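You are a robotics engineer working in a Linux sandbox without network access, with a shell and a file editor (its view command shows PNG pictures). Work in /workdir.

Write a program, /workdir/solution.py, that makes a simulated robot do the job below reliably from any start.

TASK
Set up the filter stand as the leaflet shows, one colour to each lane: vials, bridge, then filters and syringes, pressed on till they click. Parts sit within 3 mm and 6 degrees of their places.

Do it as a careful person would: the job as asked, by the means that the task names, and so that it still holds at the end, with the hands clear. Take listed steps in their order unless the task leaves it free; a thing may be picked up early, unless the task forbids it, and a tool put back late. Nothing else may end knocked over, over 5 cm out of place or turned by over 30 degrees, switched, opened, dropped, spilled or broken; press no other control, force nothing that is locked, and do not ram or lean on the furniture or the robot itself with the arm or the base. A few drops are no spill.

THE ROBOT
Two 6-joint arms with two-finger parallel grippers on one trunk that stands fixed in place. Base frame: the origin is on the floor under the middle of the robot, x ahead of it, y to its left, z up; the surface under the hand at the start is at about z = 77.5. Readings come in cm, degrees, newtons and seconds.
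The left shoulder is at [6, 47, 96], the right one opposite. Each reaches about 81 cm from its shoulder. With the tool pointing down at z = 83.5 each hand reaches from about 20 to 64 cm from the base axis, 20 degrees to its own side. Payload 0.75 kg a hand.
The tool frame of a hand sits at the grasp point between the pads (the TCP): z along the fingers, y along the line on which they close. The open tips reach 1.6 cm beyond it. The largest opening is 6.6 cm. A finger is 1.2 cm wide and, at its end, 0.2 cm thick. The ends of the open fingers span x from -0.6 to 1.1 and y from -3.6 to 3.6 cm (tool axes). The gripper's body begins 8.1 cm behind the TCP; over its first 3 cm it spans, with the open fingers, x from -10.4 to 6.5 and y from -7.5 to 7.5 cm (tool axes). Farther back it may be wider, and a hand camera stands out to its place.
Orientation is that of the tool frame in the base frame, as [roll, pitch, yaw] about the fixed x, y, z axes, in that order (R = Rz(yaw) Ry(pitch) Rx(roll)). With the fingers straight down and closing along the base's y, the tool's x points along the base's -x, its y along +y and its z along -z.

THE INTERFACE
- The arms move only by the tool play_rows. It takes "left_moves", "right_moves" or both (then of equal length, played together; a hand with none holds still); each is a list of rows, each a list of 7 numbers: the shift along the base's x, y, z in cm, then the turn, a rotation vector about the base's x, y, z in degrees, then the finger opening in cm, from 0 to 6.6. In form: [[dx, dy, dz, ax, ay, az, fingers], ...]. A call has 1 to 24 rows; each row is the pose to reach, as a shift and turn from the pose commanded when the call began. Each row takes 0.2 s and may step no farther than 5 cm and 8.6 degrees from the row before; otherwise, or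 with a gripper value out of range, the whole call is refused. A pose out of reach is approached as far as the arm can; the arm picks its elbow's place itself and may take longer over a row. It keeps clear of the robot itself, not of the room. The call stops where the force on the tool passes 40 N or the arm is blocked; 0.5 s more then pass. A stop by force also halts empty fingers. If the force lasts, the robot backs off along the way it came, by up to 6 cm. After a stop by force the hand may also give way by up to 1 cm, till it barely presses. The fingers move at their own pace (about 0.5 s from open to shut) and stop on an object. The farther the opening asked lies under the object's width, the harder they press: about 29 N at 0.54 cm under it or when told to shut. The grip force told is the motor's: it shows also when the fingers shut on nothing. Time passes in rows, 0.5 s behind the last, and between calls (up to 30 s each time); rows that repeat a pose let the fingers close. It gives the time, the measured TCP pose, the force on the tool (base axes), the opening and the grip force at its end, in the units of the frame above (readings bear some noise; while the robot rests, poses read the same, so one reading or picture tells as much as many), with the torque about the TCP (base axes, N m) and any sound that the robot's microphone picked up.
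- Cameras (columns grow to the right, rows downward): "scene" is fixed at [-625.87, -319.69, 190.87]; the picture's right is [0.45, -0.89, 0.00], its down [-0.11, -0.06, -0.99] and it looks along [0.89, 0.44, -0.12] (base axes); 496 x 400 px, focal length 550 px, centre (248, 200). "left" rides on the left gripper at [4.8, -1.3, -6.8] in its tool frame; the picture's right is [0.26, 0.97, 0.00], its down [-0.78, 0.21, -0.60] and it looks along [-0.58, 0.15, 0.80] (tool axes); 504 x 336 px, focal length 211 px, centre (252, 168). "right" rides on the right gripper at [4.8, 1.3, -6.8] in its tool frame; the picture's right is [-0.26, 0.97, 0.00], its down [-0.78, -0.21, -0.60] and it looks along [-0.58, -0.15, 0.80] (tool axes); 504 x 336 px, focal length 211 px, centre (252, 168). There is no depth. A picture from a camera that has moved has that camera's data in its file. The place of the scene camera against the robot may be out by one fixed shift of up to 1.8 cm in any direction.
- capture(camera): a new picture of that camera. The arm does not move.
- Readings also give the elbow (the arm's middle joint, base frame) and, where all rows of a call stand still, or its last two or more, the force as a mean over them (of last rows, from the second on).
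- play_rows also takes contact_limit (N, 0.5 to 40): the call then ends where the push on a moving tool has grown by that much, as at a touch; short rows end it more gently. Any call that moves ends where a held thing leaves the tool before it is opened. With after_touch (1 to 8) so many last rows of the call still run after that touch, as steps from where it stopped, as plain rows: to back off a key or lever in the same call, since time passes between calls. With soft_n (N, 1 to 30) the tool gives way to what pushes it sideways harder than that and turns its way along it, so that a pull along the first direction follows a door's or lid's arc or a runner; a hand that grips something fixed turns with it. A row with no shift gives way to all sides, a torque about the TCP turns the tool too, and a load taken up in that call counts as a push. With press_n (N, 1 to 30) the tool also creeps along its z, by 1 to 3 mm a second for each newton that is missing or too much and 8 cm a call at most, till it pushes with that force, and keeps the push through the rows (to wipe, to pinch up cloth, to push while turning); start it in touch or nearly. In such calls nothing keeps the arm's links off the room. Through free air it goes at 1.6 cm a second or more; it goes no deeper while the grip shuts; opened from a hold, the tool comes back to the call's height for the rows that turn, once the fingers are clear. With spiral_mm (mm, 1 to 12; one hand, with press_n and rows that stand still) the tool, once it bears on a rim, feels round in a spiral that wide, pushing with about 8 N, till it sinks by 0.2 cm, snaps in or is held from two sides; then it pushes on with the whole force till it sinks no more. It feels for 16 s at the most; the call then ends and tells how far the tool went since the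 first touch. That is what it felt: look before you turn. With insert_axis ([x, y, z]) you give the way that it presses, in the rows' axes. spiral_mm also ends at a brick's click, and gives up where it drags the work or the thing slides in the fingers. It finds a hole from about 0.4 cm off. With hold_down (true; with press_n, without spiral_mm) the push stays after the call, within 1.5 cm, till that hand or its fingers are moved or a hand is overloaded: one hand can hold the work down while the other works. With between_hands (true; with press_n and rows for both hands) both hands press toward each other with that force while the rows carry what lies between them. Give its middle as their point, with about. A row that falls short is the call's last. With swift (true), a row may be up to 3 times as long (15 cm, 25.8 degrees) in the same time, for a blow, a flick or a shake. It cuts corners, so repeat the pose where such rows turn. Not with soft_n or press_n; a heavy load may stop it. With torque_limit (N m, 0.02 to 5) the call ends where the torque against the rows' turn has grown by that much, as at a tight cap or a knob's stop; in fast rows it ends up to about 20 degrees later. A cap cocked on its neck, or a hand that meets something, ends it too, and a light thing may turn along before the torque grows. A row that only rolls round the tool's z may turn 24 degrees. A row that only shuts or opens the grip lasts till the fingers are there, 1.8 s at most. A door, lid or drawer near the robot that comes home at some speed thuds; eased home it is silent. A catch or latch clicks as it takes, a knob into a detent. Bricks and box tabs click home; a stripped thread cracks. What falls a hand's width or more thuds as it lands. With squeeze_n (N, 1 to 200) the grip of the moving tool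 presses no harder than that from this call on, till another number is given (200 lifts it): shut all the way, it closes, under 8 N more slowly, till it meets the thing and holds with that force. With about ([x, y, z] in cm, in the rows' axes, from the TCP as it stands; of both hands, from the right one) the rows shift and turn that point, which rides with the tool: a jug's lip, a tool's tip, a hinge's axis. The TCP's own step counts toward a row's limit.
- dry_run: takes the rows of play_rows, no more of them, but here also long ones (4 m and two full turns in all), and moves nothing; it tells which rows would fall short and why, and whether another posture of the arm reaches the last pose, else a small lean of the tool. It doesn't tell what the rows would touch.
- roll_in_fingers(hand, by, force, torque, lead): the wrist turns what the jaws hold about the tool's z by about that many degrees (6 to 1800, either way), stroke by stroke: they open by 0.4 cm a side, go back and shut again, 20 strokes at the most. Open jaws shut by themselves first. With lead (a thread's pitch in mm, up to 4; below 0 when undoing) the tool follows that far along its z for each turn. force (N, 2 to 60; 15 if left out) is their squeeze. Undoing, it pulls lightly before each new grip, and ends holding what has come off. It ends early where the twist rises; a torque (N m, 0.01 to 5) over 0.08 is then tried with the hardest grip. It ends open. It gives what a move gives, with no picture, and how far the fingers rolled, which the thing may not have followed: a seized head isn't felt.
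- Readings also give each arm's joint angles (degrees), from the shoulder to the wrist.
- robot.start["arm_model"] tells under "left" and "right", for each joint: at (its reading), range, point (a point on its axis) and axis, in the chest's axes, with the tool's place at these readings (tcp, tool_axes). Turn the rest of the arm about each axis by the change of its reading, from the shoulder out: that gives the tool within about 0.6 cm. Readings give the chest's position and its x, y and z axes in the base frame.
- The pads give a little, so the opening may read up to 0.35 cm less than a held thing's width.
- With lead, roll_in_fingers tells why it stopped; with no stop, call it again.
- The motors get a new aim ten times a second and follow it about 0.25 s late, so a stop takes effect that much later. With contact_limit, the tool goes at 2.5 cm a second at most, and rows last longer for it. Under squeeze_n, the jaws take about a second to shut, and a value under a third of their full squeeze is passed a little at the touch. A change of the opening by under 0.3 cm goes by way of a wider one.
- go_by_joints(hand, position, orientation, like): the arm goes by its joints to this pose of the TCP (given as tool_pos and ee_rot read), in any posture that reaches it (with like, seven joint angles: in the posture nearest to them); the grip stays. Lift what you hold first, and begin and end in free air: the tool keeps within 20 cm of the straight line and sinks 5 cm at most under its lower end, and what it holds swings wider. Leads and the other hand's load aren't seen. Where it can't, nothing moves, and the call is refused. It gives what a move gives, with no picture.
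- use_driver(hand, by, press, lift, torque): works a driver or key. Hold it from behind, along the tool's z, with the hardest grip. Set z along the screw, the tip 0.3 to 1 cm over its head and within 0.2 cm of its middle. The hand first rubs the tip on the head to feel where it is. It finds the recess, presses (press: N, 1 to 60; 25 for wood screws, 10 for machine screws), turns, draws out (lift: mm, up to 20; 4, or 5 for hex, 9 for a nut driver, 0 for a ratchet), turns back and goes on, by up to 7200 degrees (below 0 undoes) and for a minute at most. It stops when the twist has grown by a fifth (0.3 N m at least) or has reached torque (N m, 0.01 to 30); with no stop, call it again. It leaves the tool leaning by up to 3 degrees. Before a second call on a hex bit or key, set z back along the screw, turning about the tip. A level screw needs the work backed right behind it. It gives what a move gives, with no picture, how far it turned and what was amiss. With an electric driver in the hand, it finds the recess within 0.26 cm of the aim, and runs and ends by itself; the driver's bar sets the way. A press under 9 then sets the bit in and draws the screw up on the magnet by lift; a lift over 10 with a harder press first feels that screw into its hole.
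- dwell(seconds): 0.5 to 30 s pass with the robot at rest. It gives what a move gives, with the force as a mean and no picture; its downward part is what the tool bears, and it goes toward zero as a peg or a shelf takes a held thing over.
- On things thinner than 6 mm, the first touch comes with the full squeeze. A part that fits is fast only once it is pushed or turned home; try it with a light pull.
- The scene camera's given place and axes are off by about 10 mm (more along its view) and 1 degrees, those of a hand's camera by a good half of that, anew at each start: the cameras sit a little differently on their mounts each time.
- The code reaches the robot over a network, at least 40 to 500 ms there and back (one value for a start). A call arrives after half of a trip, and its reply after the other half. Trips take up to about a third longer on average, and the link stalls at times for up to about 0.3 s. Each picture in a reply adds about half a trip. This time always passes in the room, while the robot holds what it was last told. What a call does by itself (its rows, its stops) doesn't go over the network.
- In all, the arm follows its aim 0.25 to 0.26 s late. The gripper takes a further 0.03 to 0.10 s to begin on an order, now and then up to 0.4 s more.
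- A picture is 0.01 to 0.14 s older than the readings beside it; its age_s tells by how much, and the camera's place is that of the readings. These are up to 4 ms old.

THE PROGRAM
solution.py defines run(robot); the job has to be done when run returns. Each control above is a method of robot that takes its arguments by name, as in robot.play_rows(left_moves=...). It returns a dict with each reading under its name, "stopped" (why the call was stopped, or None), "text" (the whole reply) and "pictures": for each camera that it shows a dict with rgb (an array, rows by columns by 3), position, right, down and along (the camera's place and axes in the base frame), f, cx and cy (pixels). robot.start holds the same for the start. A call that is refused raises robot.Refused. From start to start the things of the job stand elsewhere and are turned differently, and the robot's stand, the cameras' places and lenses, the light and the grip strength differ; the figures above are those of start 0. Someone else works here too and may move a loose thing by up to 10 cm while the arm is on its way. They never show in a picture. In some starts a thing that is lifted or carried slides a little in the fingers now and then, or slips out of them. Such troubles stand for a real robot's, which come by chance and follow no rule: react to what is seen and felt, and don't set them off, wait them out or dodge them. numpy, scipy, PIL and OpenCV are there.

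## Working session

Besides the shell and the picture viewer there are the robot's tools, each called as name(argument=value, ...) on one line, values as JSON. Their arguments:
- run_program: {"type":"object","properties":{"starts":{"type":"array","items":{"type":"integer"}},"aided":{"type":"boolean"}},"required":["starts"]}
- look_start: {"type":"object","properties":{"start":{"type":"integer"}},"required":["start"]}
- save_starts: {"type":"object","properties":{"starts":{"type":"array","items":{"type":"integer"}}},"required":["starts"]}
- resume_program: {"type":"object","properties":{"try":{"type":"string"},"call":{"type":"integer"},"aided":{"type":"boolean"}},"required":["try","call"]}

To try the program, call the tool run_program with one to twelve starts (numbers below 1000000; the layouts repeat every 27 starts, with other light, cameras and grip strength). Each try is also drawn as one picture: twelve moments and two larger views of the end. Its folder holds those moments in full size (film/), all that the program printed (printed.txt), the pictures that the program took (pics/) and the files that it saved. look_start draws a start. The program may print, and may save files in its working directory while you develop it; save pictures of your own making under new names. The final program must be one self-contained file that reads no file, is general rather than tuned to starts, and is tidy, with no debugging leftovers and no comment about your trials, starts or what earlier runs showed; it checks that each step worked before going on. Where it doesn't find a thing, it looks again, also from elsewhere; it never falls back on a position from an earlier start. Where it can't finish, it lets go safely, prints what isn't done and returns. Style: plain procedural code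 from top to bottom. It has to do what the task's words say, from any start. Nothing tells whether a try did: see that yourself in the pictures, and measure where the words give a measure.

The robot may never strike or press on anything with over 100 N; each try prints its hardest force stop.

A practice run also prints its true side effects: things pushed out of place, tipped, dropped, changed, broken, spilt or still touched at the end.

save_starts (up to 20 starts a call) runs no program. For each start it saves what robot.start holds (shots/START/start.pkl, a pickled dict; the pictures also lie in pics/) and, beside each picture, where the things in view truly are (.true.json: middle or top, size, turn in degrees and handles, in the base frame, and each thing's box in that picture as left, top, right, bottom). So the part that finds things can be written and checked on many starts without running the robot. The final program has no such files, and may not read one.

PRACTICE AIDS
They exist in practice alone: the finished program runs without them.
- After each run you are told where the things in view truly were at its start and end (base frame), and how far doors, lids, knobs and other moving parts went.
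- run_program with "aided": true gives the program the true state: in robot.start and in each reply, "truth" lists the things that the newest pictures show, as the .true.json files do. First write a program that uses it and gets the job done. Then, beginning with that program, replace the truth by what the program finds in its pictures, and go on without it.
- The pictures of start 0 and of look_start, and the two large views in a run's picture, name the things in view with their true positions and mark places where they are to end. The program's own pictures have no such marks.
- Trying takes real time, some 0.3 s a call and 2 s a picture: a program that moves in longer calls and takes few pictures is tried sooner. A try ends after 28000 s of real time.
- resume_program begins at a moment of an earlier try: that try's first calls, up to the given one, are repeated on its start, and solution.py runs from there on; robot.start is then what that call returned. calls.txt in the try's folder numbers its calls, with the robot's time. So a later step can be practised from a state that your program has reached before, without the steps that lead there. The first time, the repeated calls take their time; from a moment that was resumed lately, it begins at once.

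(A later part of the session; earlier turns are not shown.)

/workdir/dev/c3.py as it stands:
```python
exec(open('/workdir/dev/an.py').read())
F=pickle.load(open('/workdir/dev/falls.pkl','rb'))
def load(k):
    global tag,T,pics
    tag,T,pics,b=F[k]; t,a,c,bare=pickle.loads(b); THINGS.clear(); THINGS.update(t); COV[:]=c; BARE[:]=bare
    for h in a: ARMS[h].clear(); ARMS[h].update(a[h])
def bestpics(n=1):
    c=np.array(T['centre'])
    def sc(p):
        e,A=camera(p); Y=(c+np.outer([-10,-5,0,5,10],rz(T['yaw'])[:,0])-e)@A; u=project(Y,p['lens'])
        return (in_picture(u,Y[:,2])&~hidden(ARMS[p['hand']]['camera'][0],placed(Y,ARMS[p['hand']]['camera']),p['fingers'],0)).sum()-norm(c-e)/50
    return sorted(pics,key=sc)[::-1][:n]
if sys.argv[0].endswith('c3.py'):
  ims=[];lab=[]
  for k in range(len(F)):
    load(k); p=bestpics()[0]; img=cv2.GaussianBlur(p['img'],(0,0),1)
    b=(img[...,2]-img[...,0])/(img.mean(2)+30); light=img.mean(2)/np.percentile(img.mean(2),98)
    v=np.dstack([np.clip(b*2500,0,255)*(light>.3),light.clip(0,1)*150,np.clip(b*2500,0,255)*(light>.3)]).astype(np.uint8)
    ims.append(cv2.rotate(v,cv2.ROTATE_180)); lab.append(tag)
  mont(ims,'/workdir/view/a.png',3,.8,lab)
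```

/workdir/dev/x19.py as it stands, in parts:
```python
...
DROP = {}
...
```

run_program(starts=[243,245,247,249,252,254,257,259], aided=true)

```text
start 243: the program ran to its end; ended at 1220 s after 618 calls; force stops 0; side effects: none; picture: runs/053_start243/film.png
truly, at the start (base frame, cm): filter stand middle [59.4, 15.6, 82.5], turned 9.0 degrees; port bridge middle [27.5, 21.3, 79.3], turned 100.0 degrees; collecting vial middle [28.6, 42.9, 80.3], turned 114.0 degrees; collecting vial middle [36.0, 28.6, 80.3], turned -139.0 degrees; collecting vial middle [50.9, 30.3, 80.3], turned -89.0 degrees; collecting vial middle [31.6, 52.0, 80.3], turned -123.0 degrees; disc filter middle [32.7, -4.7, 79.9], turned -69.0 degrees; sample syringe middle [47.1, -16.1, 84.4], turned -112.0 degrees; disc filter middle [36.3, -14.4, 79.9], turned -69.0 degrees; sample syringe middle [49.1, -11.3, 84.4], turned -112.0 degrees; disc filter middle [30.9, 0.2, 79.9], turned -69.0 degrees; sample syringe middle [52.9, -1.6, 84.4], turned -112.0 degrees; disc filter middle [34.5, -9.5, 79.9], turned -69.0 degrees; sample syringe middle [51.0, -6.5, 84.4], turned -112.0 degrees; filter block middle [33.6, -7.1, 78.5], turned -69.0 degrees; syringe block middle [50.0, -8.9, 79.9], turned -112.0 degrees
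truly, at the end (base frame, cm): filter stand middle [59.4, 15.6, 82.5], turned 9.0 degrees; port bridge middle [59.5, 15.6, 86.4], turned 9.0 degrees; collecting vial middle [52.1, 14.4, 81.0], turned 81.0 degrees; collecting vial middle [56.9, 15.2, 81.0], turned 50.0 degrees; collecting vial middle [61.9, 16.0, 81.0], turned 13.0 degrees; collecting vial middle [66.8, 16.7, 81.0], turned -37.0 degrees; disc filter middle [52.1, 14.4, 88.9], turned 0.0 degrees; sample syringe middle [51.9, 9.9, 82.8], turned -17.0 degrees; disc filter middle [57.0, 15.2, 88.9], turned 63.0 degrees; sample syringe middle [57.0, 15.2, 95.7], turned -98.0 degrees; disc filter middle [61.9, 16.0, 88.9], turned -72.0 degrees; sample syringe middle [61.9, 16.0, 95.7], turned -106.0 degrees; disc filter middle [66.9, 16.8, 88.9], turned -59.0 degrees; sample syringe middle [66.9, 16.8, 95.7], turned -138.0 degrees; monitor middle [49.4, -41.6, 95.5], turned -102.0 degrees; filter block middle [33.7, -7.1, 78.5], turned -69.0 degrees
Not fitted: red syringe
calls 619 cpu 435 heard ['snap', 'snap', 'thud', 'snap', 'snap', 'snap', 'snap', 'snap', 'thud']

start 245: the program ran to its end; ended at 1136 s after 609 calls; force stops 0; side effects: none; picture: runs/053_start245/film.png
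truly, at the start (base frame, cm): filter stand middle [57.7, 2.1, 82.5], turned -68.0 degrees; port bridge middle [34.5, 16.3, 79.3], turned 90.0 degrees; collecting vial middle [45.2, 12.2, 80.3], turned 6.0 degrees; collecting vial middle [46.9, 40.3, 80.3], turned -107.0 degrees; collecting vial middle [65.5, 31.7, 80.3], turned 91.0 degrees; collecting vial middle [64.9, 19.7, 80.3], turned 113.0 degrees; disc filter middle [41.0, -26.7, 79.9], turned -108.0 degrees; sample syringe middle [59.4, -36.5, 84.4], turned -73.0 degrees; disc filter middle [37.7, -36.5, 79.9], turned -108.0 degrees; sample syringe middle [57.9, -31.5, 84.4], turned -73.0 degrees; disc filter middle [42.6, -21.7, 79.9], turned -108.0 degrees; sample syringe middle [54.9, -21.6, 84.4], turned -73.0 degrees; disc filter middle [39.4, -31.6, 79.9], turned -108.0 degrees; sample syringe middle [56.4, -26.5, 84.4], turned -73.0 degrees; filter block middle [40.2, -29.1, 78.5], turned -108.0 degrees; vial tray middle [49.0, 27.0, 78.1], turned -90.0 degrees
truly, at the end (base frame, cm): filter stand middle [57.7, 2.1, 82.5], turned -68.0 degrees; port bridge middle [57.7, 2.1, 86.4], turned -68.0 degrees; collecting vial middle [56.7, 4.4, 81.0], turned 93.0 degrees; collecting vial middle [58.6, -0.2, 81.0], turned -67.0 degrees; collecting vial middle [60.5, -4.8, 81.0], turned 151.0 degrees; disc filter middle [56.8, 4.4, 88.9], turned 167.0 degrees; disc filter middle [58.6, -0.2, 88.9], turned -13.0 degrees; sample syringe middle [58.6, -0.2, 95.7], turned 31.0 degrees; disc filter middle [60.5, -4.9, 88.9], turned 17.0 degrees; sample syringe middle [60.5, -4.9, 95.7], turned 46.0 degrees; filter block middle [40.2, -29.2, 78.5], turned -108.0 degrees; vial tray middle [49.0, 27.0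, 78.1], turned -90.0 degrees
Not fitted: yellow syringe
calls 610 cpu 190 heard ['snap', 'snap', 'snap', 'snap', 'snap', 'snap', 'thud', 'snap']

start 247: the program ran to its end; ended at 1462 s after 702 calls; force stops 0; side effects: none; picture: runs/053_start247/film.png
truly, at the start (base frame, cm): filter stand middle [51.0, 7.9, 82.5], turned 101.0 degrees; port bridge middle [37.7, -0.4, 79.3], turned 92.0 degrees; collecting vial middle [62.5, 33.8, 80.3], turned 161.0 degrees; collecting vial middle [35.6, 19.5, 80.3], turned 23.0 degrees; collecting vial middle [66.5, 20.9, 80.3], turned -91.0 degrees; collecting vial middle [69.6, 35.4, 80.3], turned -106.0 degrees; disc filter middle [45.5, -23.6, 79.9], turned -79.0 degrees; sample syringe middle [64.2, -36.2, 84.4], turned -72.0 degrees; disc filter middle [47.4, -33.8, 79.9], turned -79.0 degrees; sample syringe middle [62.6, -31.2, 84.4], turned -72.0 degrees; disc filter middle [44.5, -18.5, 79.9], turned -79.0 degrees; sample syringe middle [59.4, -21.4, 84.4], turned -72.0 degrees; disc filter middle [46.5, -28.7, 79.9], turned -79.0 degrees; sample syringe middle [61.0, -26.3, 84.4], turned -72.0 degrees; filter block middle [46.0, -26.1, 78.5], turned -79.0 degrees; vial tray middle [54.0, 32.0, 78.1], turned -90.0 degrees
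truly, at the end (base frame, cm): filter stand middle [51.0, 7.9, 82.5], turned 101.0 degrees; port bridge middle [50.9, 7.9, 86.4], turned 101.0 degrees; collecting vial middle [52.4, 0.6, 81.0], turned -40.0 degrees; collecting vial middle [51.4, 5.5, 81.0], turned -112.0 degrees; collecting vial middle [50.5, 10.4, 81.0], turned -41.0 degrees; collecting vial middle [49.6, 15.3, 81.0], turned -25.0 degrees; disc filter middle [52.4, 0.6, 88.9], turned 10.0 degrees; sample syringe middle [52.4, 0.6, 95.7], turned 50.0 degrees; disc filter middle [51.4, 5.5, 88.9], turned 34.0 degrees; sample syringe middle [51.4, 5.5, 95.7], turned 34.0 degrees; disc filter middle [50.5, 10.4, 88.9], turned 32.0 degrees; sample syringe middle [50.5, 10.4, 95.7], turned -7.0 degrees; disc filter middle [49.5, 15.3, 88.9], turned -59.0 degrees; sample syringe middle [49.5, 15.3, 95.7], turned 143.0 degrees; filter block middle [46.0, -26.1, 78.5], turned -79.0 degrees; vial tray middle [54.5, 32.0, 78.1], turned -91.0 degrees
The filter stand is set up.
calls 703 cpu 381 heard ['snap', 'snap', 'thud', 'snap', 'snap', 'snap', 'snap, pop', 'snap', 'snap, pop', 'snap', 'snap']

start 249: the program ran to its end; ended at 697 s after 419 calls; force stops 0; side effects: none; picture: runs/053_start249/film.png
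truly, at the start (base frame, cm): filter stand middle [58.2, 19.0, 82.5], turned -111.0 degrees; port bridge middle [43.0, 16.8, 79.3], turned -94.0 degrees; collecting vial middle [60.8, 53.3, 80.7], turned -40.0 degrees; collecting vial middle [33.0, 16.4, 80.3], turned -30.0 degrees; collecting vial middle [30.5, 46.9, 80.3], turned 57.0 degrees; collecting vial middle [41.8, 45.9, 80.3], turned 58.0 degrees; disc filter middle [36.2, -7.2, 79.9], turned -71.0 degrees; sample syringe middle [60.0, -19.5, 84.4], turned -62.0 degrees; disc filter middle [39.6, -17.0, 79.9], turned -71.0 degrees; sample syringe middle [57.6, -14.9, 84.4], turned -62.0 degrees; disc filter middle [34.6, -2.3, 79.9], turned -71.0 degrees; sample syringe middle [52.6, -5.7, 84.4], turned -62.0 degrees; disc filter middle [37.9, -12.1, 79.9], turned -71.0 degrees; sample syringe middle [55.1, -10.3, 84.4], turned -62.0 degrees; filter block middle [37.1, -9.6, 78.5], turned -71.0 degrees; syringe block middle [56.3, -12.6, 79.9], turned -62.0 degrees
truly, at the end (base frame, cm): filter stand middle [58.2, 19.0, 82.5], turned -111.0 degrees; port bridge middle [58.2, 18.9, 86.4], turned -111.0 degrees; collecting vial middle [60.9, 25.9, 81.0], turned -12.0 degrees; collecting vial middle [59.1, 21.3, 81.0], turned -99.0 degrees; collecting vial middle [57.2, 16.6, 81.0], turned 9.0 degrees; collecting vial middle [55.4, 12.0, 81.0], turned -138.0 degrees; disc filter middle [60.0, 25.0, 88.6], turned -73.0 degrees; sample syringe middle [60.0, -19.5, 84.4], turned -62.0 degrees; disc filter middle [59.1, 21.3, 88.9], turned -107.0 degrees; sample syringe middle [57.6, -14.9, 84.4], turned -62.0 degrees; disc filter middle [57.3, 16.6, 88.9], turned -75.0 degrees; sample syringe middle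 [52.6, -5.7, 84.4], turned -62.0 degrees; disc filter middle [55.5, 11.9, 88.9], turned -115.0 degrees; sample syringe middle [55.1, -10.3, 84.4], turned -62.0 degrees; monitor middle [54.4, -46.6, 95.5], turned -102.0 degrees; filter block middle [37.0, -9.6, 78.5], turned -71.0 degrees
Not fitted: red filter, red syringe, yellow syringe, green syringe, blue syringe
calls 420 cpu 67 heard ['snap', 'snap', 'snap']

start 252: the program ran to its end; ended at 1271 s after 639 calls; force stops 1, the hardest at 40 N; side effects: none; picture: runs/053_start252/film.png
truly, at the start (base frame, cm): filter stand middle [47.9, 23.0, 82.5], turned -91.0 degrees; port bridge middle [31.9, 20.1, 79.3], turned 75.0 degrees; collecting vial middle [67.7, 24.9, 80.3], turned 155.0 degrees; collecting vial middle [57.3, 34.5, 80.3], turned 7.0 degrees; collecting vial middle [32.5, 53.7, 80.3], turned -85.0 degrees; collecting vial middle [33.7, 63.5, 80.3], turned -50.0 degrees; disc filter middle [32.9, -4.1, 79.9], turned -105.0 degrees; sample syringe middle [48.5, -12.2, 84.4], turned -94.0 degrees; disc filter middle [30.2, -14.2, 79.9], turned -105.0 degrees; sample syringe middle [48.9, -7.0, 84.4], turned -94.0 degrees; disc filter middle [34.2, 0.9, 79.9], turned -105.0 degrees; sample syringe middle [49.7, 3.4, 84.4], turned -94.0 degrees; disc filter middle [31.6, -9.2, 79.9], turned -105.0 degrees; sample syringe middle [49.3, -1.8, 84.4], turned -94.0 degrees; filter block middle [32.2, -6.7, 78.5], turned -105.0 degrees; syringe block middle [49.1, -4.4, 79.9], turned -94.0 degrees
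truly, at the end (base frame, cm): filter stand middle [47.9, 23.0, 82.5], turned -91.0 degrees; port bridge middle [47.9, 23.0, 86.4], turned -91.0 degrees; collecting vial middle [48.1, 30.5, 81.0], turned 98.0 degrees; collecting vial middle [48.0, 25.5, 81.0], turned 71.0 degrees; collecting vial middle [47.9, 20.5, 81.0], turned 122.0 degrees; collecting vial middle [47.7, 15.4, 81.0], turned 95.0 degrees; disc filter middle [48.0, 30.5, 88.9], turned -55.0 degrees; sample syringe middle [48.0, 30.5, 95.7], turned -166.0 degrees; disc filter middle [47.9, 25.5, 88.9], turned 56.0 degrees; sample syringe middle [48.3, -0.8, 83.4], turned -164.0 degrees; disc filter middle [47.8, 20.5, 88.9], turned -11.0 degrees; sample syringe middle [47.8, 20.5, 95.7], turned -22.0 degrees; disc filter middle [47.8, 15.5, 88.9], turned -80.0 degrees; sample syringe middle [47.8, 15.5, 95.7], turned 10.0 degrees; monitor middle [49.4, -41.6, 95.5], turned -102.0 degrees; filter block middle [32.2, -6.6, 78.5], turned -105.0 degrees
Not fitted: yellow syringe
calls 640 cpu 331 heard ['snap', 'snap', 'thud', 'snap', 'snap', 'snap, pop', 'snap', 'snap', 'thud', 'snap']

start 254: the program ran to its end; ended at 234 s after 149 calls; force stops 0; side effects: none; picture: runs/053_start254/film.png
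truly, at the start (base frame, cm): filter stand middle [55.3, -6.9, 82.5], turned -10.0 degrees; port bridge middle [31.9, -11.6, 79.3], turned 71.0 degrees; collecting vial middle [50.8, 7.7, 80.3], turned -132.0 degrees; collecting vial middle [61.2, 29.7, 80.3], turned -40.0 degrees; collecting vial middle [36.3, 18.7, 80.3], turned 20.0 degrees; collecting vial middle [45.2, 10.7, 80.3], turned -150.0 degrees; disc filter middle [46.0, -27.1, 79.9], turned -89.0 degrees; disc filter middle [46.1, -37.5, 79.9], turned -89.0 degrees; disc filter middle [45.9, -21.9, 79.9], turned -89.0 degrees; sample syringe middle [65.5, -23.5, 84.4], turned -110.0 degrees; monitor middle [54.4, -66.6, 95.5], turned -102.0 degrees; vial tray middle [49.0, 27.0, 78.1], turned -90.0 degrees
truly, at the end (base frame, cm): filter stand middle [55.3, -6.9, 82.5], turned -10.0 degrees; port bridge middle [31.9, -11.6, 79.3], turned 71.0 degrees; collecting vial middle [54.8, 3.3, 78.8], turned -145.0 degrees; collecting vial middle [52.9, -6.5, 81.0], turned -38.0 degrees; collecting vial middle [57.7, -7.4, 81.0], turned 14.0 degrees; collecting vial middle [62.6, -8.3, 81.0], turned 178.0 degrees; disc filter middle [46.0, -27.1, 79.9], turned -89.0 degrees; disc filter middle [46.1, -37.5, 79.9], turned -89.0 degrees; sample syringe middle [62.0, -33.3, 84.4], turned -110.0 degrees; disc filter middle [45.9, -21.9, 79.9], turned -89.0 degrees; sample syringe middle [65.5, -23.5, 84.4], turned -110.0 degrees; filter block middle [46.0, -29.7, 78.5], turned -89.0 degrees; vial tray middle [49.0, 27.0, 78.1], turned -90.0 degrees
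Not fitted: red vial, bridge, red filter, yellow filter, green filter, blue filter, red syringe, yellow syringe, green syringe, blue syringe
calls 150 cpu 73 heard []

start 257: the program ran to its end; ended at 949 s after 399 calls; force stops 0; side effects: none; picture: runs/053_start257/film.png
truly, at the start (base frame, cm): filter stand middle [56.0, -0.3, 82.5], turned -82.0 degrees; port bridge middle [34.2, -3.1, 79.3], turned -110.0 degrees; collecting vial middle [40.0, 17.1, 80.3], turned -27.0 degrees; collecting vial middle [39.6, 34.7, 80.3], turned 49.0 degrees; collecting vial middle [46.3, 18.6, 80.3], turned 80.0 degrees; collecting vial middle [53.7, 40.3, 80.3], turned -23.0 degrees; disc filter middle [34.5, -26.7, 79.9], turned -107.0 degrees; sample syringe middle [54.5, -37.3, 84.4], turned -97.0 degrees; disc filter middle [31.5, -36.7, 79.9], turned -107.0 degrees; sample syringe middle [55.1, -32.1, 84.4], turned -97.0 degrees; disc filter middle [35.9, -21.7, 79.9], turned -107.0 degrees; sample syringe middle [56.3, -21.8, 84.4], turned -97.0 degrees; disc filter middle [33.0, -31.7, 79.9], turned -107.0 degrees; sample syringe middle [55.7, -27.0, 84.4], turned -97.0 degrees; filter block middle [33.7, -29.2, 78.5], turned -107.0 degrees; syringe block middle [55.4, -29.6, 79.9], turned -97.0 degrees
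truly, at the end (base frame, cm): filter stand middle [56.0, -0.3, 82.5], turned -82.0 degrees; port bridge middle [55.9, -0.3, 86.4], turned -82.0 degrees; collecting vial middle [54.9, 7.1, 81.0], turned -177.0 degrees; collecting vial middle [55.6, 2.3, 81.0], turned 131.0 degrees; collecting vial middle [56.4, -2.7, 81.0], turned -166.0 degrees; collecting vial middle [57.1, -7.7, 81.0], turned -143.0 degrees; disc filter middle [54.8, 7.1, 88.9], turned -8.0 degrees; disc filter middle [55.6, 2.2, 88.9], turned 25.0 degrees; disc filter middle [56.3, -2.8, 88.9], turned 25.0 degrees; sample syringe middle [56.3, -21.8, 84.4], turned -97.0 degrees; disc filter middle [56.7, -15.0, 78.9], turned 121.0 degrees; filter block middle [33.7, -29.2, 78.5], turned -106.0 degrees; syringe block middle [55.4, -29.6, 79.9], turned -97.0 degrees
Not fitted: blue filter, red syringe, yellow syringe, green syringe, blue syringe
calls 400 cpu 322 heard ['thud', 'thud', 'snap', 'snap', 'snap']

start 259: the program ran to its end; ended at 272 s after 167 calls; force stops 0; side effects: none; picture: runs/053_start259/film.png
truly, at the start (base frame, cm): filter stand middle [54.6, -0.9, 82.5], turned 100.0 degrees; port bridge middle [42.6, -3.8, 79.3], turned 97.0 degrees; collecting vial middle [32.1, 16.6, 80.3], turned 29.0 degrees; disc filter middle [49.2, -31.5, 79.9], turned -108.0 degrees; sample syringe middle [68.4, -36.7, 84.4], turned -77.0 degrees; sample syringe middle [67.2, -31.7, 84.4], turned -77.0 degrees; disc filter middle [50.8, -26.5, 79.9], turned -108.0 degrees; sample syringe middle [64.8, -21.5, 84.4], turned -77.0 degrees; disc filter middle [47.6, -36.4, 79.9], turned -108.0 degrees; sample syringe middle [66.0, -26.6, 84.4], turned -77.0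 degrees; filter block middle [48.4, -34.0, 78.5], turned -108.0 degrees
truly, at the end (base frame, cm): filter stand middle [54.6, -0.9, 82.5], turned 100.0 degrees; port bridge middle [42.6, -3.8, 79.3], turned 97.0 degrees; collecting vial middle [55.9, -8.3, 81.0], turned -138.0 degrees; collecting vial middle [59.5, -0.1, 80.6], turned 124.0 degrees; collecting vial middle [54.2, 1.5, 81.0], turned -178.0 degrees; collecting vial middle [53.3, 6.5, 81.0], turned -30.0 degrees; disc filter middle [46.0, -41.4, 79.9], turned -108.0 degrees; sample syringe middle [67.2, -31.7, 84.4], turned -77.0 degrees; disc filter middle [50.8, -26.5, 79.9], turned -108.0 degrees; sample syringe middle [64.8, -21.5, 84.4], turned -77.0 degrees; disc filter middle [47.6, -36.4, 79.9], turned -108.0 degrees; sample syringe middle [66.0, -26.6, 84.4], turned -77.0 degrees; filter block middle [48.4, -34.0, 78.5], turned -108.0 degrees
Not fitted: yellow vial, bridge, red filter, yellow filter, green filter, blue filter, red syringe, yellow syringe, green syringe, blue syringe
calls 168 cpu 91 heard []
```

```bash
cd /workdir; for r in 030 031 032 033 034 035 036 037 041 044 050; do for d in runs/${r}_start*; do [ -f $d/trace.txt ] && { n=$(grep -c "DROP" $d/trace.txt); [ $n = 0 ] && echo -n "$(basename $d):" && grep -B4 "left the tool" $d/trace.txt | grep -o "fit_part.*\|take.*\|stopped in row [0-9]*" | tr '\n' ' ' && echo; }; done; done 2>/dev/null | awk -F: '{n++; if (length($2)>0) print} END {print n, "runs"}'; grep -c "lay_down" runs/0{37,41,44,50}*/trace.txt | grep -v ":0"
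```

```text
037_start137:take -> True fit_part left bridge stopped in row 24 
041_start217:stopped in row 9 
041_start223:take left bridge stopped in row 6 
050_start278:take -> True fit_part right bridge stopped in row 24 
54 runs
runs/037_start137/trace.txt:1
runs/041_start217/trace.txt:1
runs/041_start223/trace.txt:1
runs/044_start252/trace.txt:1
runs/044_start253/trace.txt:2
runs/044_start260/trace.txt:1
runs/050_start278/trace.txt:1
```

```bash
cd /workdir && for s in 243 245 249 252 254 257 259; do echo "== $s"; grep -n "DROP\|put \|plan\|deliver.*None\|search.*->\|FAILED\|thud\|stopped\|take -> False\|fit_part -> False" runs/053_start$s/trace.txt | cut -d: -f2- | awk '/DROP/{p=1} p' | sed 's/  */ /g' | tr '\n' '|' | cut -c1-2600; echo; done
```

```text
== 243
 97 DROP red vial [49.95 22.45 83.33]| 99 travel FAILED left [52.05 14.53 88.88]|102 fit_part -> False|104 deliver -> None|118 search -> True|118 plan left red vial at [47.9 23.86 79.01] tilt 31 az 137|149 deliver -> None|149 plan left blue vial at [31.12 52.16 77.45] tilt 35 az -84|175 deliver -> None|175 plan left bridge at [27.12 21.36 77.49] tilt 28 az -80|199 deliver -> None|199 plan left red filter at [32.47 -4.58 78.47] tilt 25 az -108|227 deliver -> None|227 plan left green filter at [30.62 0.3 78.49] tilt 25 az -28|253 deliver -> None|253 plan left blue filter at [34.32 -9.45 78.46] tilt 36 az -116|266 DROP blue filter [ 36.05 -10.11 92.33]|267 !! play_rows None thud |268 travel FAILED left [60.25 17.28 95.79]|271 fit_part -> False|273 deliver -> None|314 travel FAILED right [ 40. -45. 108.]|314 travel FAILED right [ 44. -25. 110.]|319 search -> True|319 deliver blue filter -> None|320 plan left yellow filter at [ 36.17 -14.35 78.45] tilt 36 az -36|327 take -> False|327 deliver -> None|327 plan left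 yellow filter at [ 36.17 -14.35 78.45] tilt 45 az -100|354 deliver -> None|354 plan left blue filter at [ 36.1 -10.11 79.56] tilt 22 az -60|361 take -> False|361 deliver -> None|362 plan right blue filter at [ 35.91 -10.21 79.46] tilt 3 az -65|383 deliver -> None|385 plan left blue filter at [43.1 -2.61 77.53] tilt 17 az 152|390 take -> False|390 deliver -> None|390 plan left blue filter at [43.06 -2.56 77.5 ] tilt 11 az 176|416 deliver -> None|416 plan left blue syringe at [50.7 -6.23 78.33] tilt 50 az -20|446 deliver -> None|446 plan left green syringe at [52.64 -1.38 78.34] tilt 42 az -36|472 deliver -> None|472 plan left yellow syringe at [ 48.82 -11.07 78.33] tilt 50 az -68|501 deliver -> None|501 plan left red syringe at [ 46.94 -15.91 78.32] tilt 59 az -44|513 DROP red syringe [50.02 6.66 91.73]|514 !! play_rows None thud |515 travel FAILED left [49.47 8.64 98.73]|518 fit_part -> False|520 deliver -> None|561 travel FAILED right [ 40. -45. 108.]|568 search -> False|610 travel FAILED right [ 40. -45. 108.]|617 search -> False|

== 245
 97 DROP green vial [66.02 30.45 85.12]| 99 travel FAILED left [53.4 1.71 88.88]|103 fit_part -> False|105 deliver -> None|120 search -> True|120 plan left green vial at [60.03 19.99 78.26] tilt 25 az -33|138 deliver -> None|138 plan left green vial at [41.88 7.14 78.99] tilt 38 az 89|167 deliver -> None|167 plan left yellow vial at [46.8 40.38 77.45] tilt 28 az 108|198 deliver -> None|198 plan left bridge at [34.47 16.47 77.49] tilt 28 az -90|232 deliver -> None|234 plan right blue filter at [ 39.26 -31.5 78.48] tilt 36 az -68|245 DROP blue filter [ 41.17 -29.12 86.12]|247 travel FAILED right [60.35 -4.79 93.19]|251 fit_part -> False|253 deliver -> None|282 search -> True|282 plan right blue filter at [ 41.34 -29.36 79.47] tilt 10 az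 -94|313 deliver -> None|313 plan right green filter at [ 42.51 -21.62 78.49] tilt 45 az -76|343 deliver -> None|343 plan right red filter at [ 40.87 -26.56 78.49] tilt 57 az -44|371 deliver -> None|371 plan right yellow filter at [ 37.59 -36.46 78.5 ] tilt 51 az 100|400 deliver -> None|400 plan right green syringe at [ 54.81 -21.45 78.33] tilt 50 az -60|429 deliver -> None|429 plan right blue syringe at [ 56.28 -26.44 78.33] tilt 50 az -68|458 deliver -> None|458 plan right yellow syringe at [ 57.79 -31.45 78.34] tilt 59 az -12|469 DROP yellow syringe [ 60.8 -19.27 100.27]|470 !! play_rows None thud |471 travel FAILED right [49.11 9.23 98.83]|474 fit_part -> False|476 deliver -> None|526 search -> False|576 search -> False|576 plan right red syringe at [ 59.18 -36.41 78.33] tilt 59 az -12|608 deliver -> None|

== 249
120 DROP green vial [34.11 44.08 80.73]|122 travel FAILED left [57.55 16.08 88.92]|126 fit_part -> False|128 deliver -> None|142 search -> True|142 plan left green vial at [36.83 40.49 78.93] tilt 50 az 52|159 deliver -> None|159 plan left green vial at [46. 42.04 77.5 ] tilt 35 az 112|189 deliver -> None|189 plan left bridge at [43.17 16.54 77.5 ] tilt 20 az -95|215 deliver -> None|215 plan left red filter at [36.18 -7.37 78.48] tilt 25 az -20|226 DROP red filter [61.27 24.44 95.2 ]|228 travel FAILED left [61.28 25.47 93.23]|231 fit_part -> False|233 deliver -> None|282 search -> False|332 search -> False|333 plan left green filter at [34.54 -2.39 78.49] tilt 25 az -28|359 deliver -> None|359 plan left blue filter at [ 37.77 -12.3 78.47] tilt 36 az -28|388 deliver -> None|388 plan left yellow filter at [ 39.38 -17.26 78.48] tilt 45 az -60|418 deliver -> None|

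== 252
 44 DROP red vial [67.49 24.54 80.79]| 46 travel FAILED left [51.87 27.91 88.94]| 50 fit_part -> False| 52 deliver -> None| 67 search -> True| 67 plan left red vial at [67.57 25.3 78.61] tilt 12 az -29| 84 deliver -> None| 84 plan left red vial at [35.69 40.8 78.98] tilt 38 az 30| 94 !! play_rows stopped in row 4 (left hand): the force on the tool passed its limit at 40 N (the readings are from after the stop); the commanded pose is now the measured one None |115 deliver -> None|115 plan left green vial at [33.03 53.73 77.44] tilt 20 az 124|145 deliver -> None|145 plan left blue vial at [34.3 63.48 77.43] tilt 20 az 148|171 deliver -> None|171 plan left yellow vial at [57.52 34.14 77.49] tilt 20 az 36|199 deliver -> None|199 plan left bridge at [31.98 20.1 77.48] tilt 20 az 74|224 deliver -> None|224 plan left blue filter at [31.27 -9.2 78.47] tilt 25 az -60|249 deliver -> None|249 plan left red filter at [32.64 -4.18 78.49] tilt 25 az -68|277 deliver -> None|277 plan left green filter at [34.04 0.83 78.5 ] tilt 25 az -148|291 DROP green filter [38.36 2.6 87.91]|292 !! play_rows None thud |293 travel FAILED left [48.03 20.2 93.28]|296 fit_part -> False|298 deliver -> None|326 search -> True|326 plan left green filter at [40.96 2.65 79.86] tilt 23 az -172|349 deliver -> None|349 plan left green filter at [33.82 17.21 79.84] tilt 36 az 87|371 deliver -> None|371 plan left green filter at [34.04 24.84 77.38] tilt 2 az -93|397 deliver -> None|397 plan left yellow filter at [ 29.89 -14.23 78.47] tilt 25 az -68|428 deliver -> None|428 plan left green syringe at [49.6 3.12 78.34] tilt 50 az -12|471 deliver -> None|471 plan left blue syringe at [49.17 -2.1 78.34] tilt 42 az -60|498 deliver -> None|498 plan left yellow syringe at [48.69 -7.28 78.35] tilt 50 az -28|508 DROP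 yellow syringe [ 49.97 -6.25 102.79]|509 !! play_rows None thud |510 travel FAILED left [44.02 31.73 98.51]|514 fit_part -> False|516 deliver -> None|558 travel FAILED right [ 40. -45. 108.]|558 travel FAILED right [ 44. -25. 110.]|563 search -> False|605 travel FAILED right [ 40. -45. 108.]|605 travel FAILED right [ 44. -25. 110.]|610 search -> False|611 plan left red syringe at [ 48.21 -12.46 78.34] tilt 50 az -44|637 deliver -> None|

== 254
126 DROP red vial [51.88 7.26 84.45]|128 travel FAILED left [48.15 -5.9 88.85]|132 fit_part -> False|134 deliver -> None|149 search -> True|149 deliver red vial -> None|149 deliver red vial -> None|149 deliver red vial -> None|149 deliver red vial -> None|

== 257
 68 DROP blue vial [ 52.4 -1.49 100.89]| 69 !! play_rows None thud | 70 travel FAILED left [52.28 -1.39 88.96]| 73 fit_part -> False| 75 deliver -> None|104 search -> True|104 plan left blue vial at [53.52 -3.69 80.72] tilt 52 az -53|122 deliver -> None|123 plan right blue vial at [43.94 -5.02 78.91] tilt 28 az -90|128 take -> False|128 deliver -> None|130 plan left green vial at [46.5 18.76 77.5 ] tilt 46 az -140|160 deliver -> None|160 plan left yellow vial at [39.7 34.82 77.51] tilt 29 az -140|185 deliver -> None|186 plan right blue vial at [42.06 2.03 79.02] tilt 39 az -88|205 deliver -> None|205 plan right blue vial at [46.09 2.04 77.52] tilt 28 az 48|233 deliver -> None|234 plan left bridge at [34.58 -3.04 77.5 ] tilt 38 az 70|257 deliver -> None|259 plan right blue filter at [ 33.49 -31.61 78.46] tilt 25 az 124|269 DROP blue filter [ 54.93 -14.14 89.73]|270 !! play_rows None thud |271 travel FAILED right [57.51 -7.46 93.25]|274 fit_part -> False|276 deliver -> None|305 search -> True|305 deliver blue filter -> None|305 plan right green filter at [ 36.39 -21.62 78.48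] tilt 36 az -92|334 deliver -> None|334 plan right red filter at [ 34.95 -26.63 78.47] tilt 51 az -52|369 deliver -> None|369 plan right yellow filter at [ 32.07 -36.65 78.46] tilt 45 az -68|398 deliver -> None|398 deliver blue filter -> None|398 deliver blue filter -> None|398 deliver blue filter -> None|

== 259
131 DROP yellow vial [54.74 -1.51 88.79]|133 travel FAILED right [55.19 -3.53 88.84]|136 fit_part -> False|138 deliver -> None|167 search -> True|167 deliver yellow vial -> None|167 deliver yellow vial -> None|167 deliver yellow vial -> None|167 deliver yellow vial -> None|
```

```bash
cd /workdir && cat dev/c7.py; cat dev/a3.py; for r in 041_start217 044_start260; do grep -B12 -m1 "lay_down" runs/$r/trace.txt | cut -c1-120 | grep -v look; done
```

```text
exec(open('/workdir/dev/c3.py').read())
print(len(HOLDS['bridge']),len(ALL_HOLDS['bridge']))
def d(p): return '%s yaw %.0f roll %.0f pitch %.0f'%((p[0]+1.8*p[1][:,2]).round(1),bearing(p[1][:,0]),np.degrees(np.arctan2(p[1][2,1],p[1][2,2])),np.degrees(np.arcsin(p[1][2,0])))
for k in list(map(int,sys.argv[1:])) or range(len(F)):
    load(k); n='bridge'
    if not recover(n,pics[:14],45): print(k,'not found'); continue
    print(k,tag,d(where(n)))
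    if '038' in tag:
        for m in PARTS[:4]: THINGS[m].update(on='stand',pose=seat(m)[1])
    for leg in range(5):
        t=time.time(); cost,h,tw,j,pl=plan_righting(n) if fallen(n) else plan_route(n)
        if not h: print('   NO PLAN %.0fs'%(time.time()-t)); break
        g=seat_pose(pl); H=ALL_HOLDS[n][j]; A=applied(where(n),tw,H['pose']); B=compose(g,H['pose'])
        print('   %.0f %s w%.2f x%.0f tilts %.0f %.0f ->'%(cost,h,H['width'],H['pose'][0][0],*[np.degrees(np.arccos(-v[1][2,2])) for v in (A,B)]),pl[0],d(g),'%.0fs'%(time.time()-t),flush=True)
        if pl[0]: break
        THINGS[n]['pose']=g
exec(open('/workdir/dev/an.py').read())
ims=[];lab=[]
for spec in sys.argv[3:]:
  run,calls=spec.split(':'); L=loadlog(run)
  for i in map(int,calls.split(',')):
    while L[i][0]!='capture': i+=1
    restore(L,i); h=L[i][1]['camera']; pic=picture(h,L[i][2]['pictures'][h]); ARMS[h]['q']=pic['q']
    ims.append(overlay(pic,2 if float(sys.argv[2])>1 else 1)); lab.append(run.split('start')[-1]+':'+str(i))
mont(ims,'/workdir/view/a.png',int(sys.argv[1]),float(sys.argv[2])/(2 if float(sys.argv[2])>1 else 1),lab)
625    !! play_rows stopped in row 9 (right hand): the held thing left the tool; the commanded pose is now the measured 
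625    travel FAILED right [ 21. -31. 108.]
626    !! play_rows None thud 
635    search -> False
635   fit_part -> False
635   lay_down right yellow syringe -> None
133   set_down -> True
135  fit_part -> True
136 deliver -> None
136 deliver bridge
136   plan left bridge at [35.88 23.56 77.48] tilt 20 az -81
136  take left bridge
144  take -> True
144  fit_part left bridge -> False
144  put_away left bridge
144   lay_down left bridge -> None
```

```bash
cd /workdir && python3 dev/a3.py 3 1 053_start254:142,144,146 053_start257:298,300,302 053_start259:160,162,164 2>&1 | tail -3; cat src/b_shape.py
```

```text
# ---------------------------------------------------------------- shapes of the things

COLOURS = ['red', 'yellow', 'green', 'blue']
BRIGHT, DARK, SLATE = 4, 5, 6
CHANNELS = np.array([[1, -.5, -.5], [.5, .5, -1], [-.5, 1, -.5], [-.6, -.4, 1], [1 / 3] * 3, [-1 / 3] * 3, [-.7, 0, 1]], np.float32)
D = dict(pitch=5.0, slot=5.2, pin=11.3, plate=1.9, sa=12.83, sb=4.82, well=1.49, pw=1.6, py0=-4.3, py1=-2.1,
         deck=2.82, ba=12.61, bb=1.61, bw=1.6, bh=1.4, eye=.43, port=3.6,
         vr=1.42, v0=1.33, v1=4.52, fr=1.645, f0=1.0, f1=1.9, ff=.09, fz=1.9, fw=1.05, f2=2.8,
         sr=.875, s0=4.874, s1=8.455, rod=.54, s2=9.3, s3=11.877, thumb=.928, s4=12.11,
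         pr=.764, p0=3.694, br=.852, b0=.986, tr=.213, t0=.07, ka=10.62, kb=3.22, fb=2.0, yb=4.8)
LANES = (np.arange(4) - 1.5) * D['pitch']
SLOTS = (np.arange(4) - 1.5) * D['slot']


def hull(points):
    """A convex solid: its planes, middle, radius and points."""
    points = np.array(points, float)
    middle = (points.min(0) + points.max(0)) / 2
    planes = np.unique(ConvexHull(points).equations.round(6), axis=0)
    return planes, middle, np.linalg.norm(points - middle, axis=1).max(), points


def span(a, b):
    return np.linspace(a, b, 2 + int(norm(np.subtract(b, a))))


def hexahedron(corners):
    corners = np.array(corners, float)
    wires = [span(corners[i], corners[i + k]) for k in (1, 2, 4) for i in range(8) if not i & k]
    return (*hull(corners)[:3], np.concatenate(wires))


def box(a, b, z0, z1, x=0.0, y=0.0):
    return hexahedron([[x + i * a, y + j * b, z] for i in (-1, 1) for j in (-1, 1) for z in (z0, z1)])


def rod(r, z0, z1, x=0.0):
    return hull([[x + r * np.cos(a), r * np.sin(a), z] for a in np.arange(16) * np.pi / 8 for z in span(z0, z1)])


def cloud(solids):
    points = np.concatenate([solid[3] for solid in solids])
    return points[np.unique(np.round(points / .7), axis=0, return_index=True)[1]]


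SOLIDS = {
    'stand': [box(12.85, 4.85, 0, 1.88)] + [rod(r, 1.9, z, x) for x in (-11.3, 11.3) for r, z in ((.75, 7.2), (.4, 10.1))],
    'bridge': [box(12.6, 1.6, 1.6, 2.82)] + [box(1.3, 1.6, 0, 1.6, x) for x in (-11.3, 11.3)] 
    + [rod(r, *ends, x) for x in LANES for r, ends in ((.5, (2.8, 3.6)), (.17, (.05, 1.6)))],
    'vial': [rod(1.4, 1.4, 4.5), rod(1.4, 0, 5.7)],
    'filter': [rod(1.57, 1.15, 1.9), rod(.5, 1.8, 2.8), rod(.2, 0, 1.0)],
    'syringe': [rod(.84, 4.9, 8.4), rod(.44, 8.2, 12.0), rod(.8, 12.0, 12.1), rod(.7, 1.2, 3.7), rod(1.3, 8.8, 9.05),
                rod(.84, 1.1, 4.9), rod(.2, 0, 1.0)],
    'filter block': [box(10.6, 3.2, 0, 2.0)],
    'syringe block': [box(10.6, 3.2, 0, 4.8)],
    'monitor': [box(18.3, 3.2, 4.5, 36.3, 0, .5), box(10, 9.8, 0, 2.5, 0, 2.8)],
}
CLOUDS = {kind: cloud(solids) for kind, solids in SOLIDS.items()}


def side(a, b, n, inward, channel):
    """Edge samples: points, tangents, the way into the feature, and the colour channel it shows in."""
    a, b = np.array(a, float), np.array(b, float)
    t = .12 + .76 * (np.arange(n) + .5) / n
    return a + t[:, None] * (b - a), np.tile((b - a) / norm(b - a), (n, 1)), np.tile(np.array(inward, float), (n, 1)), np.full(n, channel)


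def frame(x0, x1, y0, y1, z, channel, n=6, m=6):
    return [side([x0, y0, z], [x1, y0, z], n, [0, 1, 0], channel), side([x0, y1, z], [x1, y1, z], n, [0, -1, 0], channel),
            side([x0, y0, z], [x0, y1, z], m, [1, 0, 0], channel), side([x1, y0, z], [x1, y1, z], m, [-1, 0, 0], channel)]


def ring(x, z, r, n, channel, way=1):
    a = np.arange(n) * 2 * np.pi / n
    u = np.c_[np.cos(a), np.sin(a), 0 * a]
    return [x, 0, z] + r * u, np.cross(UP, u), -way * u, np.full(n, channel)


def drum(r, z0, z1, channel, eye, n=40, m=8, ends=(0, 1), capped=True):
    """The outline of an upright cylinder, or of a mere sleeve, as seen from eye."""
    out = []
    for end in ends:
        z = (z0, z1)[end]
        P, T, I, K = ring(0, z, r, n, channel)
        wall = ((P - eye) * I).sum(1) > 0
        cap = capped and (eye[2] > z if end else eye[2] < z)
        I = I if cap else np.tile(UP * (-1 if end else 1), (n, 1))
        out.append([v[wall != cap] for v in (P, T, I, K)])
    d = np.hypot(eye[0], eye[1])
    for s in (-1, 1) if d > 1.05 * r else ():
        a = np.arctan2(eye[1], eye[0]) + s * np.arccos(r / d)
        u = np.array([np.cos(a), np.sin(a), 0])
        out.append(side(r * u + z0 * UP, r * u + z1 * UP, m, -u, channel))
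    return out


def rounded(parts, fillet, eye):
    """An outline grown by the radius of its rounded edges."""
    P, T, I, K = (np.concatenate(v) for v in zip(*parts))
    n = np.cross(T, P - eye)
    n *= -np.sign((n * I).sum(1))[:, None] / np.linalg.norm(n, axis=1, keepdims=True)
    return [(P + fillet * n, T, -n, K)]


def slab(a, b, z, eye):
    """The outline of a white block on the dark table."""
    out = []
    for u, v in (([a, 0, 0], [0, b, 0]), ([-a, 0, 0], [0, b, 0]), ([0, b, 0], [a, 0, 0]), ([0, -b, 0], [a, 0, 0])):
        u, v = np.array(u), np.array(v)
        near = (eye - u) @ u > 0
        lift = 0 if near else z
        out.append(side(u - v + lift * UP, u + v + lift * UP, int(2.5 * norm(v)), UP if near else -u / norm(u), BRIGHT))
    return out


def silhouette(eye, up):
    """The outline of the bridge's lit, blue-grey faces, which are all that shows of it when it has tipped over."""
    half = [(D['ba'], D['deck']), (D['ba'], 0), (10, 0), (10, 1.6)]
    corners = np.array([[x, 0, z] for x, z in half + [(-x, z) for x, z in half[::-1]]])
    ends = np.roll(corners, -1, 0)
    faces = [np.cross(b - a, EYE[1]) / norm(b - a) for a, b in zip(corners, ends)]
    edges = [(a + D['bb'] * y, b + D['bb'] * y, n, y) for a, b, n in zip(corners, ends, faces) for y in (-EYE[1], EYE[1])]
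    edges += [(corners[k] - D['bb'] * EYE[1], corners[k] + D['bb'] * EYE[1], faces[k - 1], faces[k]) for k in (0, 1, 2, 5, 6, 7)]
    parts = [side(EYE[0], -EYE[0], 0, UP, SLATE)]
    for a, b, *normals in edges:
        dark = [n for n in normals if (eye - a) @ n < 0 or up @ n < .35]
        if len(dark) == 1:
            parts.append(side(a, b, 4 + int(norm(b - a)), -dark[0], SLATE))
    return [np.concatenate(v) for v in zip(*parts)]


def outline(kind, colour, eye):
    if kind == 'stand':
        parts = frame(-D['sa'], D['sa'], -D['sb'], D['sb'], D['plate'], BRIGHT, 24, 10)
        for k, x in enumerate(LANES):
            parts += frame(x - D['pw'], x + D['pw'], D['py0'], D['py1'], D['plate'] + .04, k)
            parts.append(ring(x, D['plate'], D['well'], 20, DARK))
    elif kind == 'bridge':
        parts = frame(-D['ba'], D['ba'], -D['bb'], D['bb'], D['deck'], BRIGHT, 24, 4)
        parts += [ring(x, D['deck'], D['eye'], 12, DARK) for x in (-D['pin'], D['pin'])]
        for k, x in enumerate(LANES):
            parts += frame(x - D['bw'], x + D['bw'], -D['bh'], D['bh'], D['deck'] + .02, k)
    elif kind == 'vial':
        parts = drum(D['vr'], D['v0'], D['v1'], colour, eye, 48, 12, capped=False)
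    elif kind == 'filter':
        parts = rounded(drum(D['fr'] - D['ff'], D['f0'] + D['ff'], D['f1'] - D['ff'], colour, eye, 56, 3), D['ff'], eye)
        if eye[2] > D['f1'] + .15 * np.hypot(eye[0], eye[1]):
            parts.append(ring(0, D['fz'], D['fw'], 24, colour, -1))
    elif kind == 'syringe':
        parts = drum(D['sr'], D['s0'], D['s1'], colour, eye, 24, 14, (0, 1) if eye[2] < D['s1'] else (0,), False)
        parts += drum(D['rod'], D['s2'], D['s3'], colour, eye, 0, 10, ())
        parts += drum(D['thumb'], D['s3'], D['s4'], colour, eye, 28, 1)
        parts += drum(D['pr'], D['p0'], 4.5, DARK, eye, 20, 0, (0,), False)
        parts += drum(D['br'], D['b0'], 4.5, BRIGHT, eye, 24, 12, (0,), False)
        parts += drum(D['tr'], D['t0'], .7, BRIGHT, eye, 10, 3, (0,), False)
    else:
        z, r = (D['fb'], .6) if kind == 'filter block' else (D['yb'], .98)
        parts = slab(D['ka'], D['kb'], z, eye) + [ring(x, z, r, 16, DARK) for x in SLOTS]
    return [np.concatenate(v) for v in zip(*parts)]


def finger_corners(opening, s, back):
    """Inner and outer corners of one finger, so far behind its end, in the jaw frame."""
    y = opening / 2
    return np.array([[x, s * (y + w), 1.51 - back] for x in (-.249 - .357 * back, .74 + .202 * back)
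                     for w in (.007 + .099 * back, .192 + .436 * back)])


def fingers(opening, length):
    return [hexahedron(np.r_[finger_corners(opening, s, 0), finger_corners(opening, s, length)]) for s in (-1, 1)]


def finger_outline(opening):
    parts = []
    for s in (-1, 1):
        tip, mid, far = (finger_corners(opening, s, back) for back in (0, 4.2, 5.5))
        if opening > 2.5:
            parts += [side(tip[0], far[0], 24, [.3, s, 0], DARK), side(tip[0], tip[2], 8, [0, s, -1], DARK)]
        parts.append(side(tip[3], mid[3], 24, [-1, 0, -.2], DARK))
    return [np.concatenate(v) for v in zip(*parts)]


def hidden(eye, points, solids, slack):
    """Which points lie behind one of the solids, these grown by slack."""
    out = np.zeros(len(points), bool)
    rays = points - eye
    length = (rays ** 2).sum(1)
    for planes, middle, radius, _ in solids:
        t = np.clip(rays @ (middle - eye) / length, 0, 1)
        near = np.flatnonzero(((eye + t[:, None] * rays - middle) ** 2).sum(1) < (radius + max(slack, 0)) ** 2)
        if len(near):
            gap = planes[:, :3] @ eye + planes[:, 3] - slack
            rate = rays[near] @ planes[:, :3].T
            t = -gap / np.where(abs(rate) < 1e-9, 1e-9, rate)
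            enter = np.where(rate <= -1e-9, t, 0).max(1)
            leave = np.where(rate > -1e-9, t, 1).min(1)
            out[near] |= np.maximum(enter, 0) < np.minimum(leave, 1 - .25 / np.sqrt(length[near]))
    return out
```

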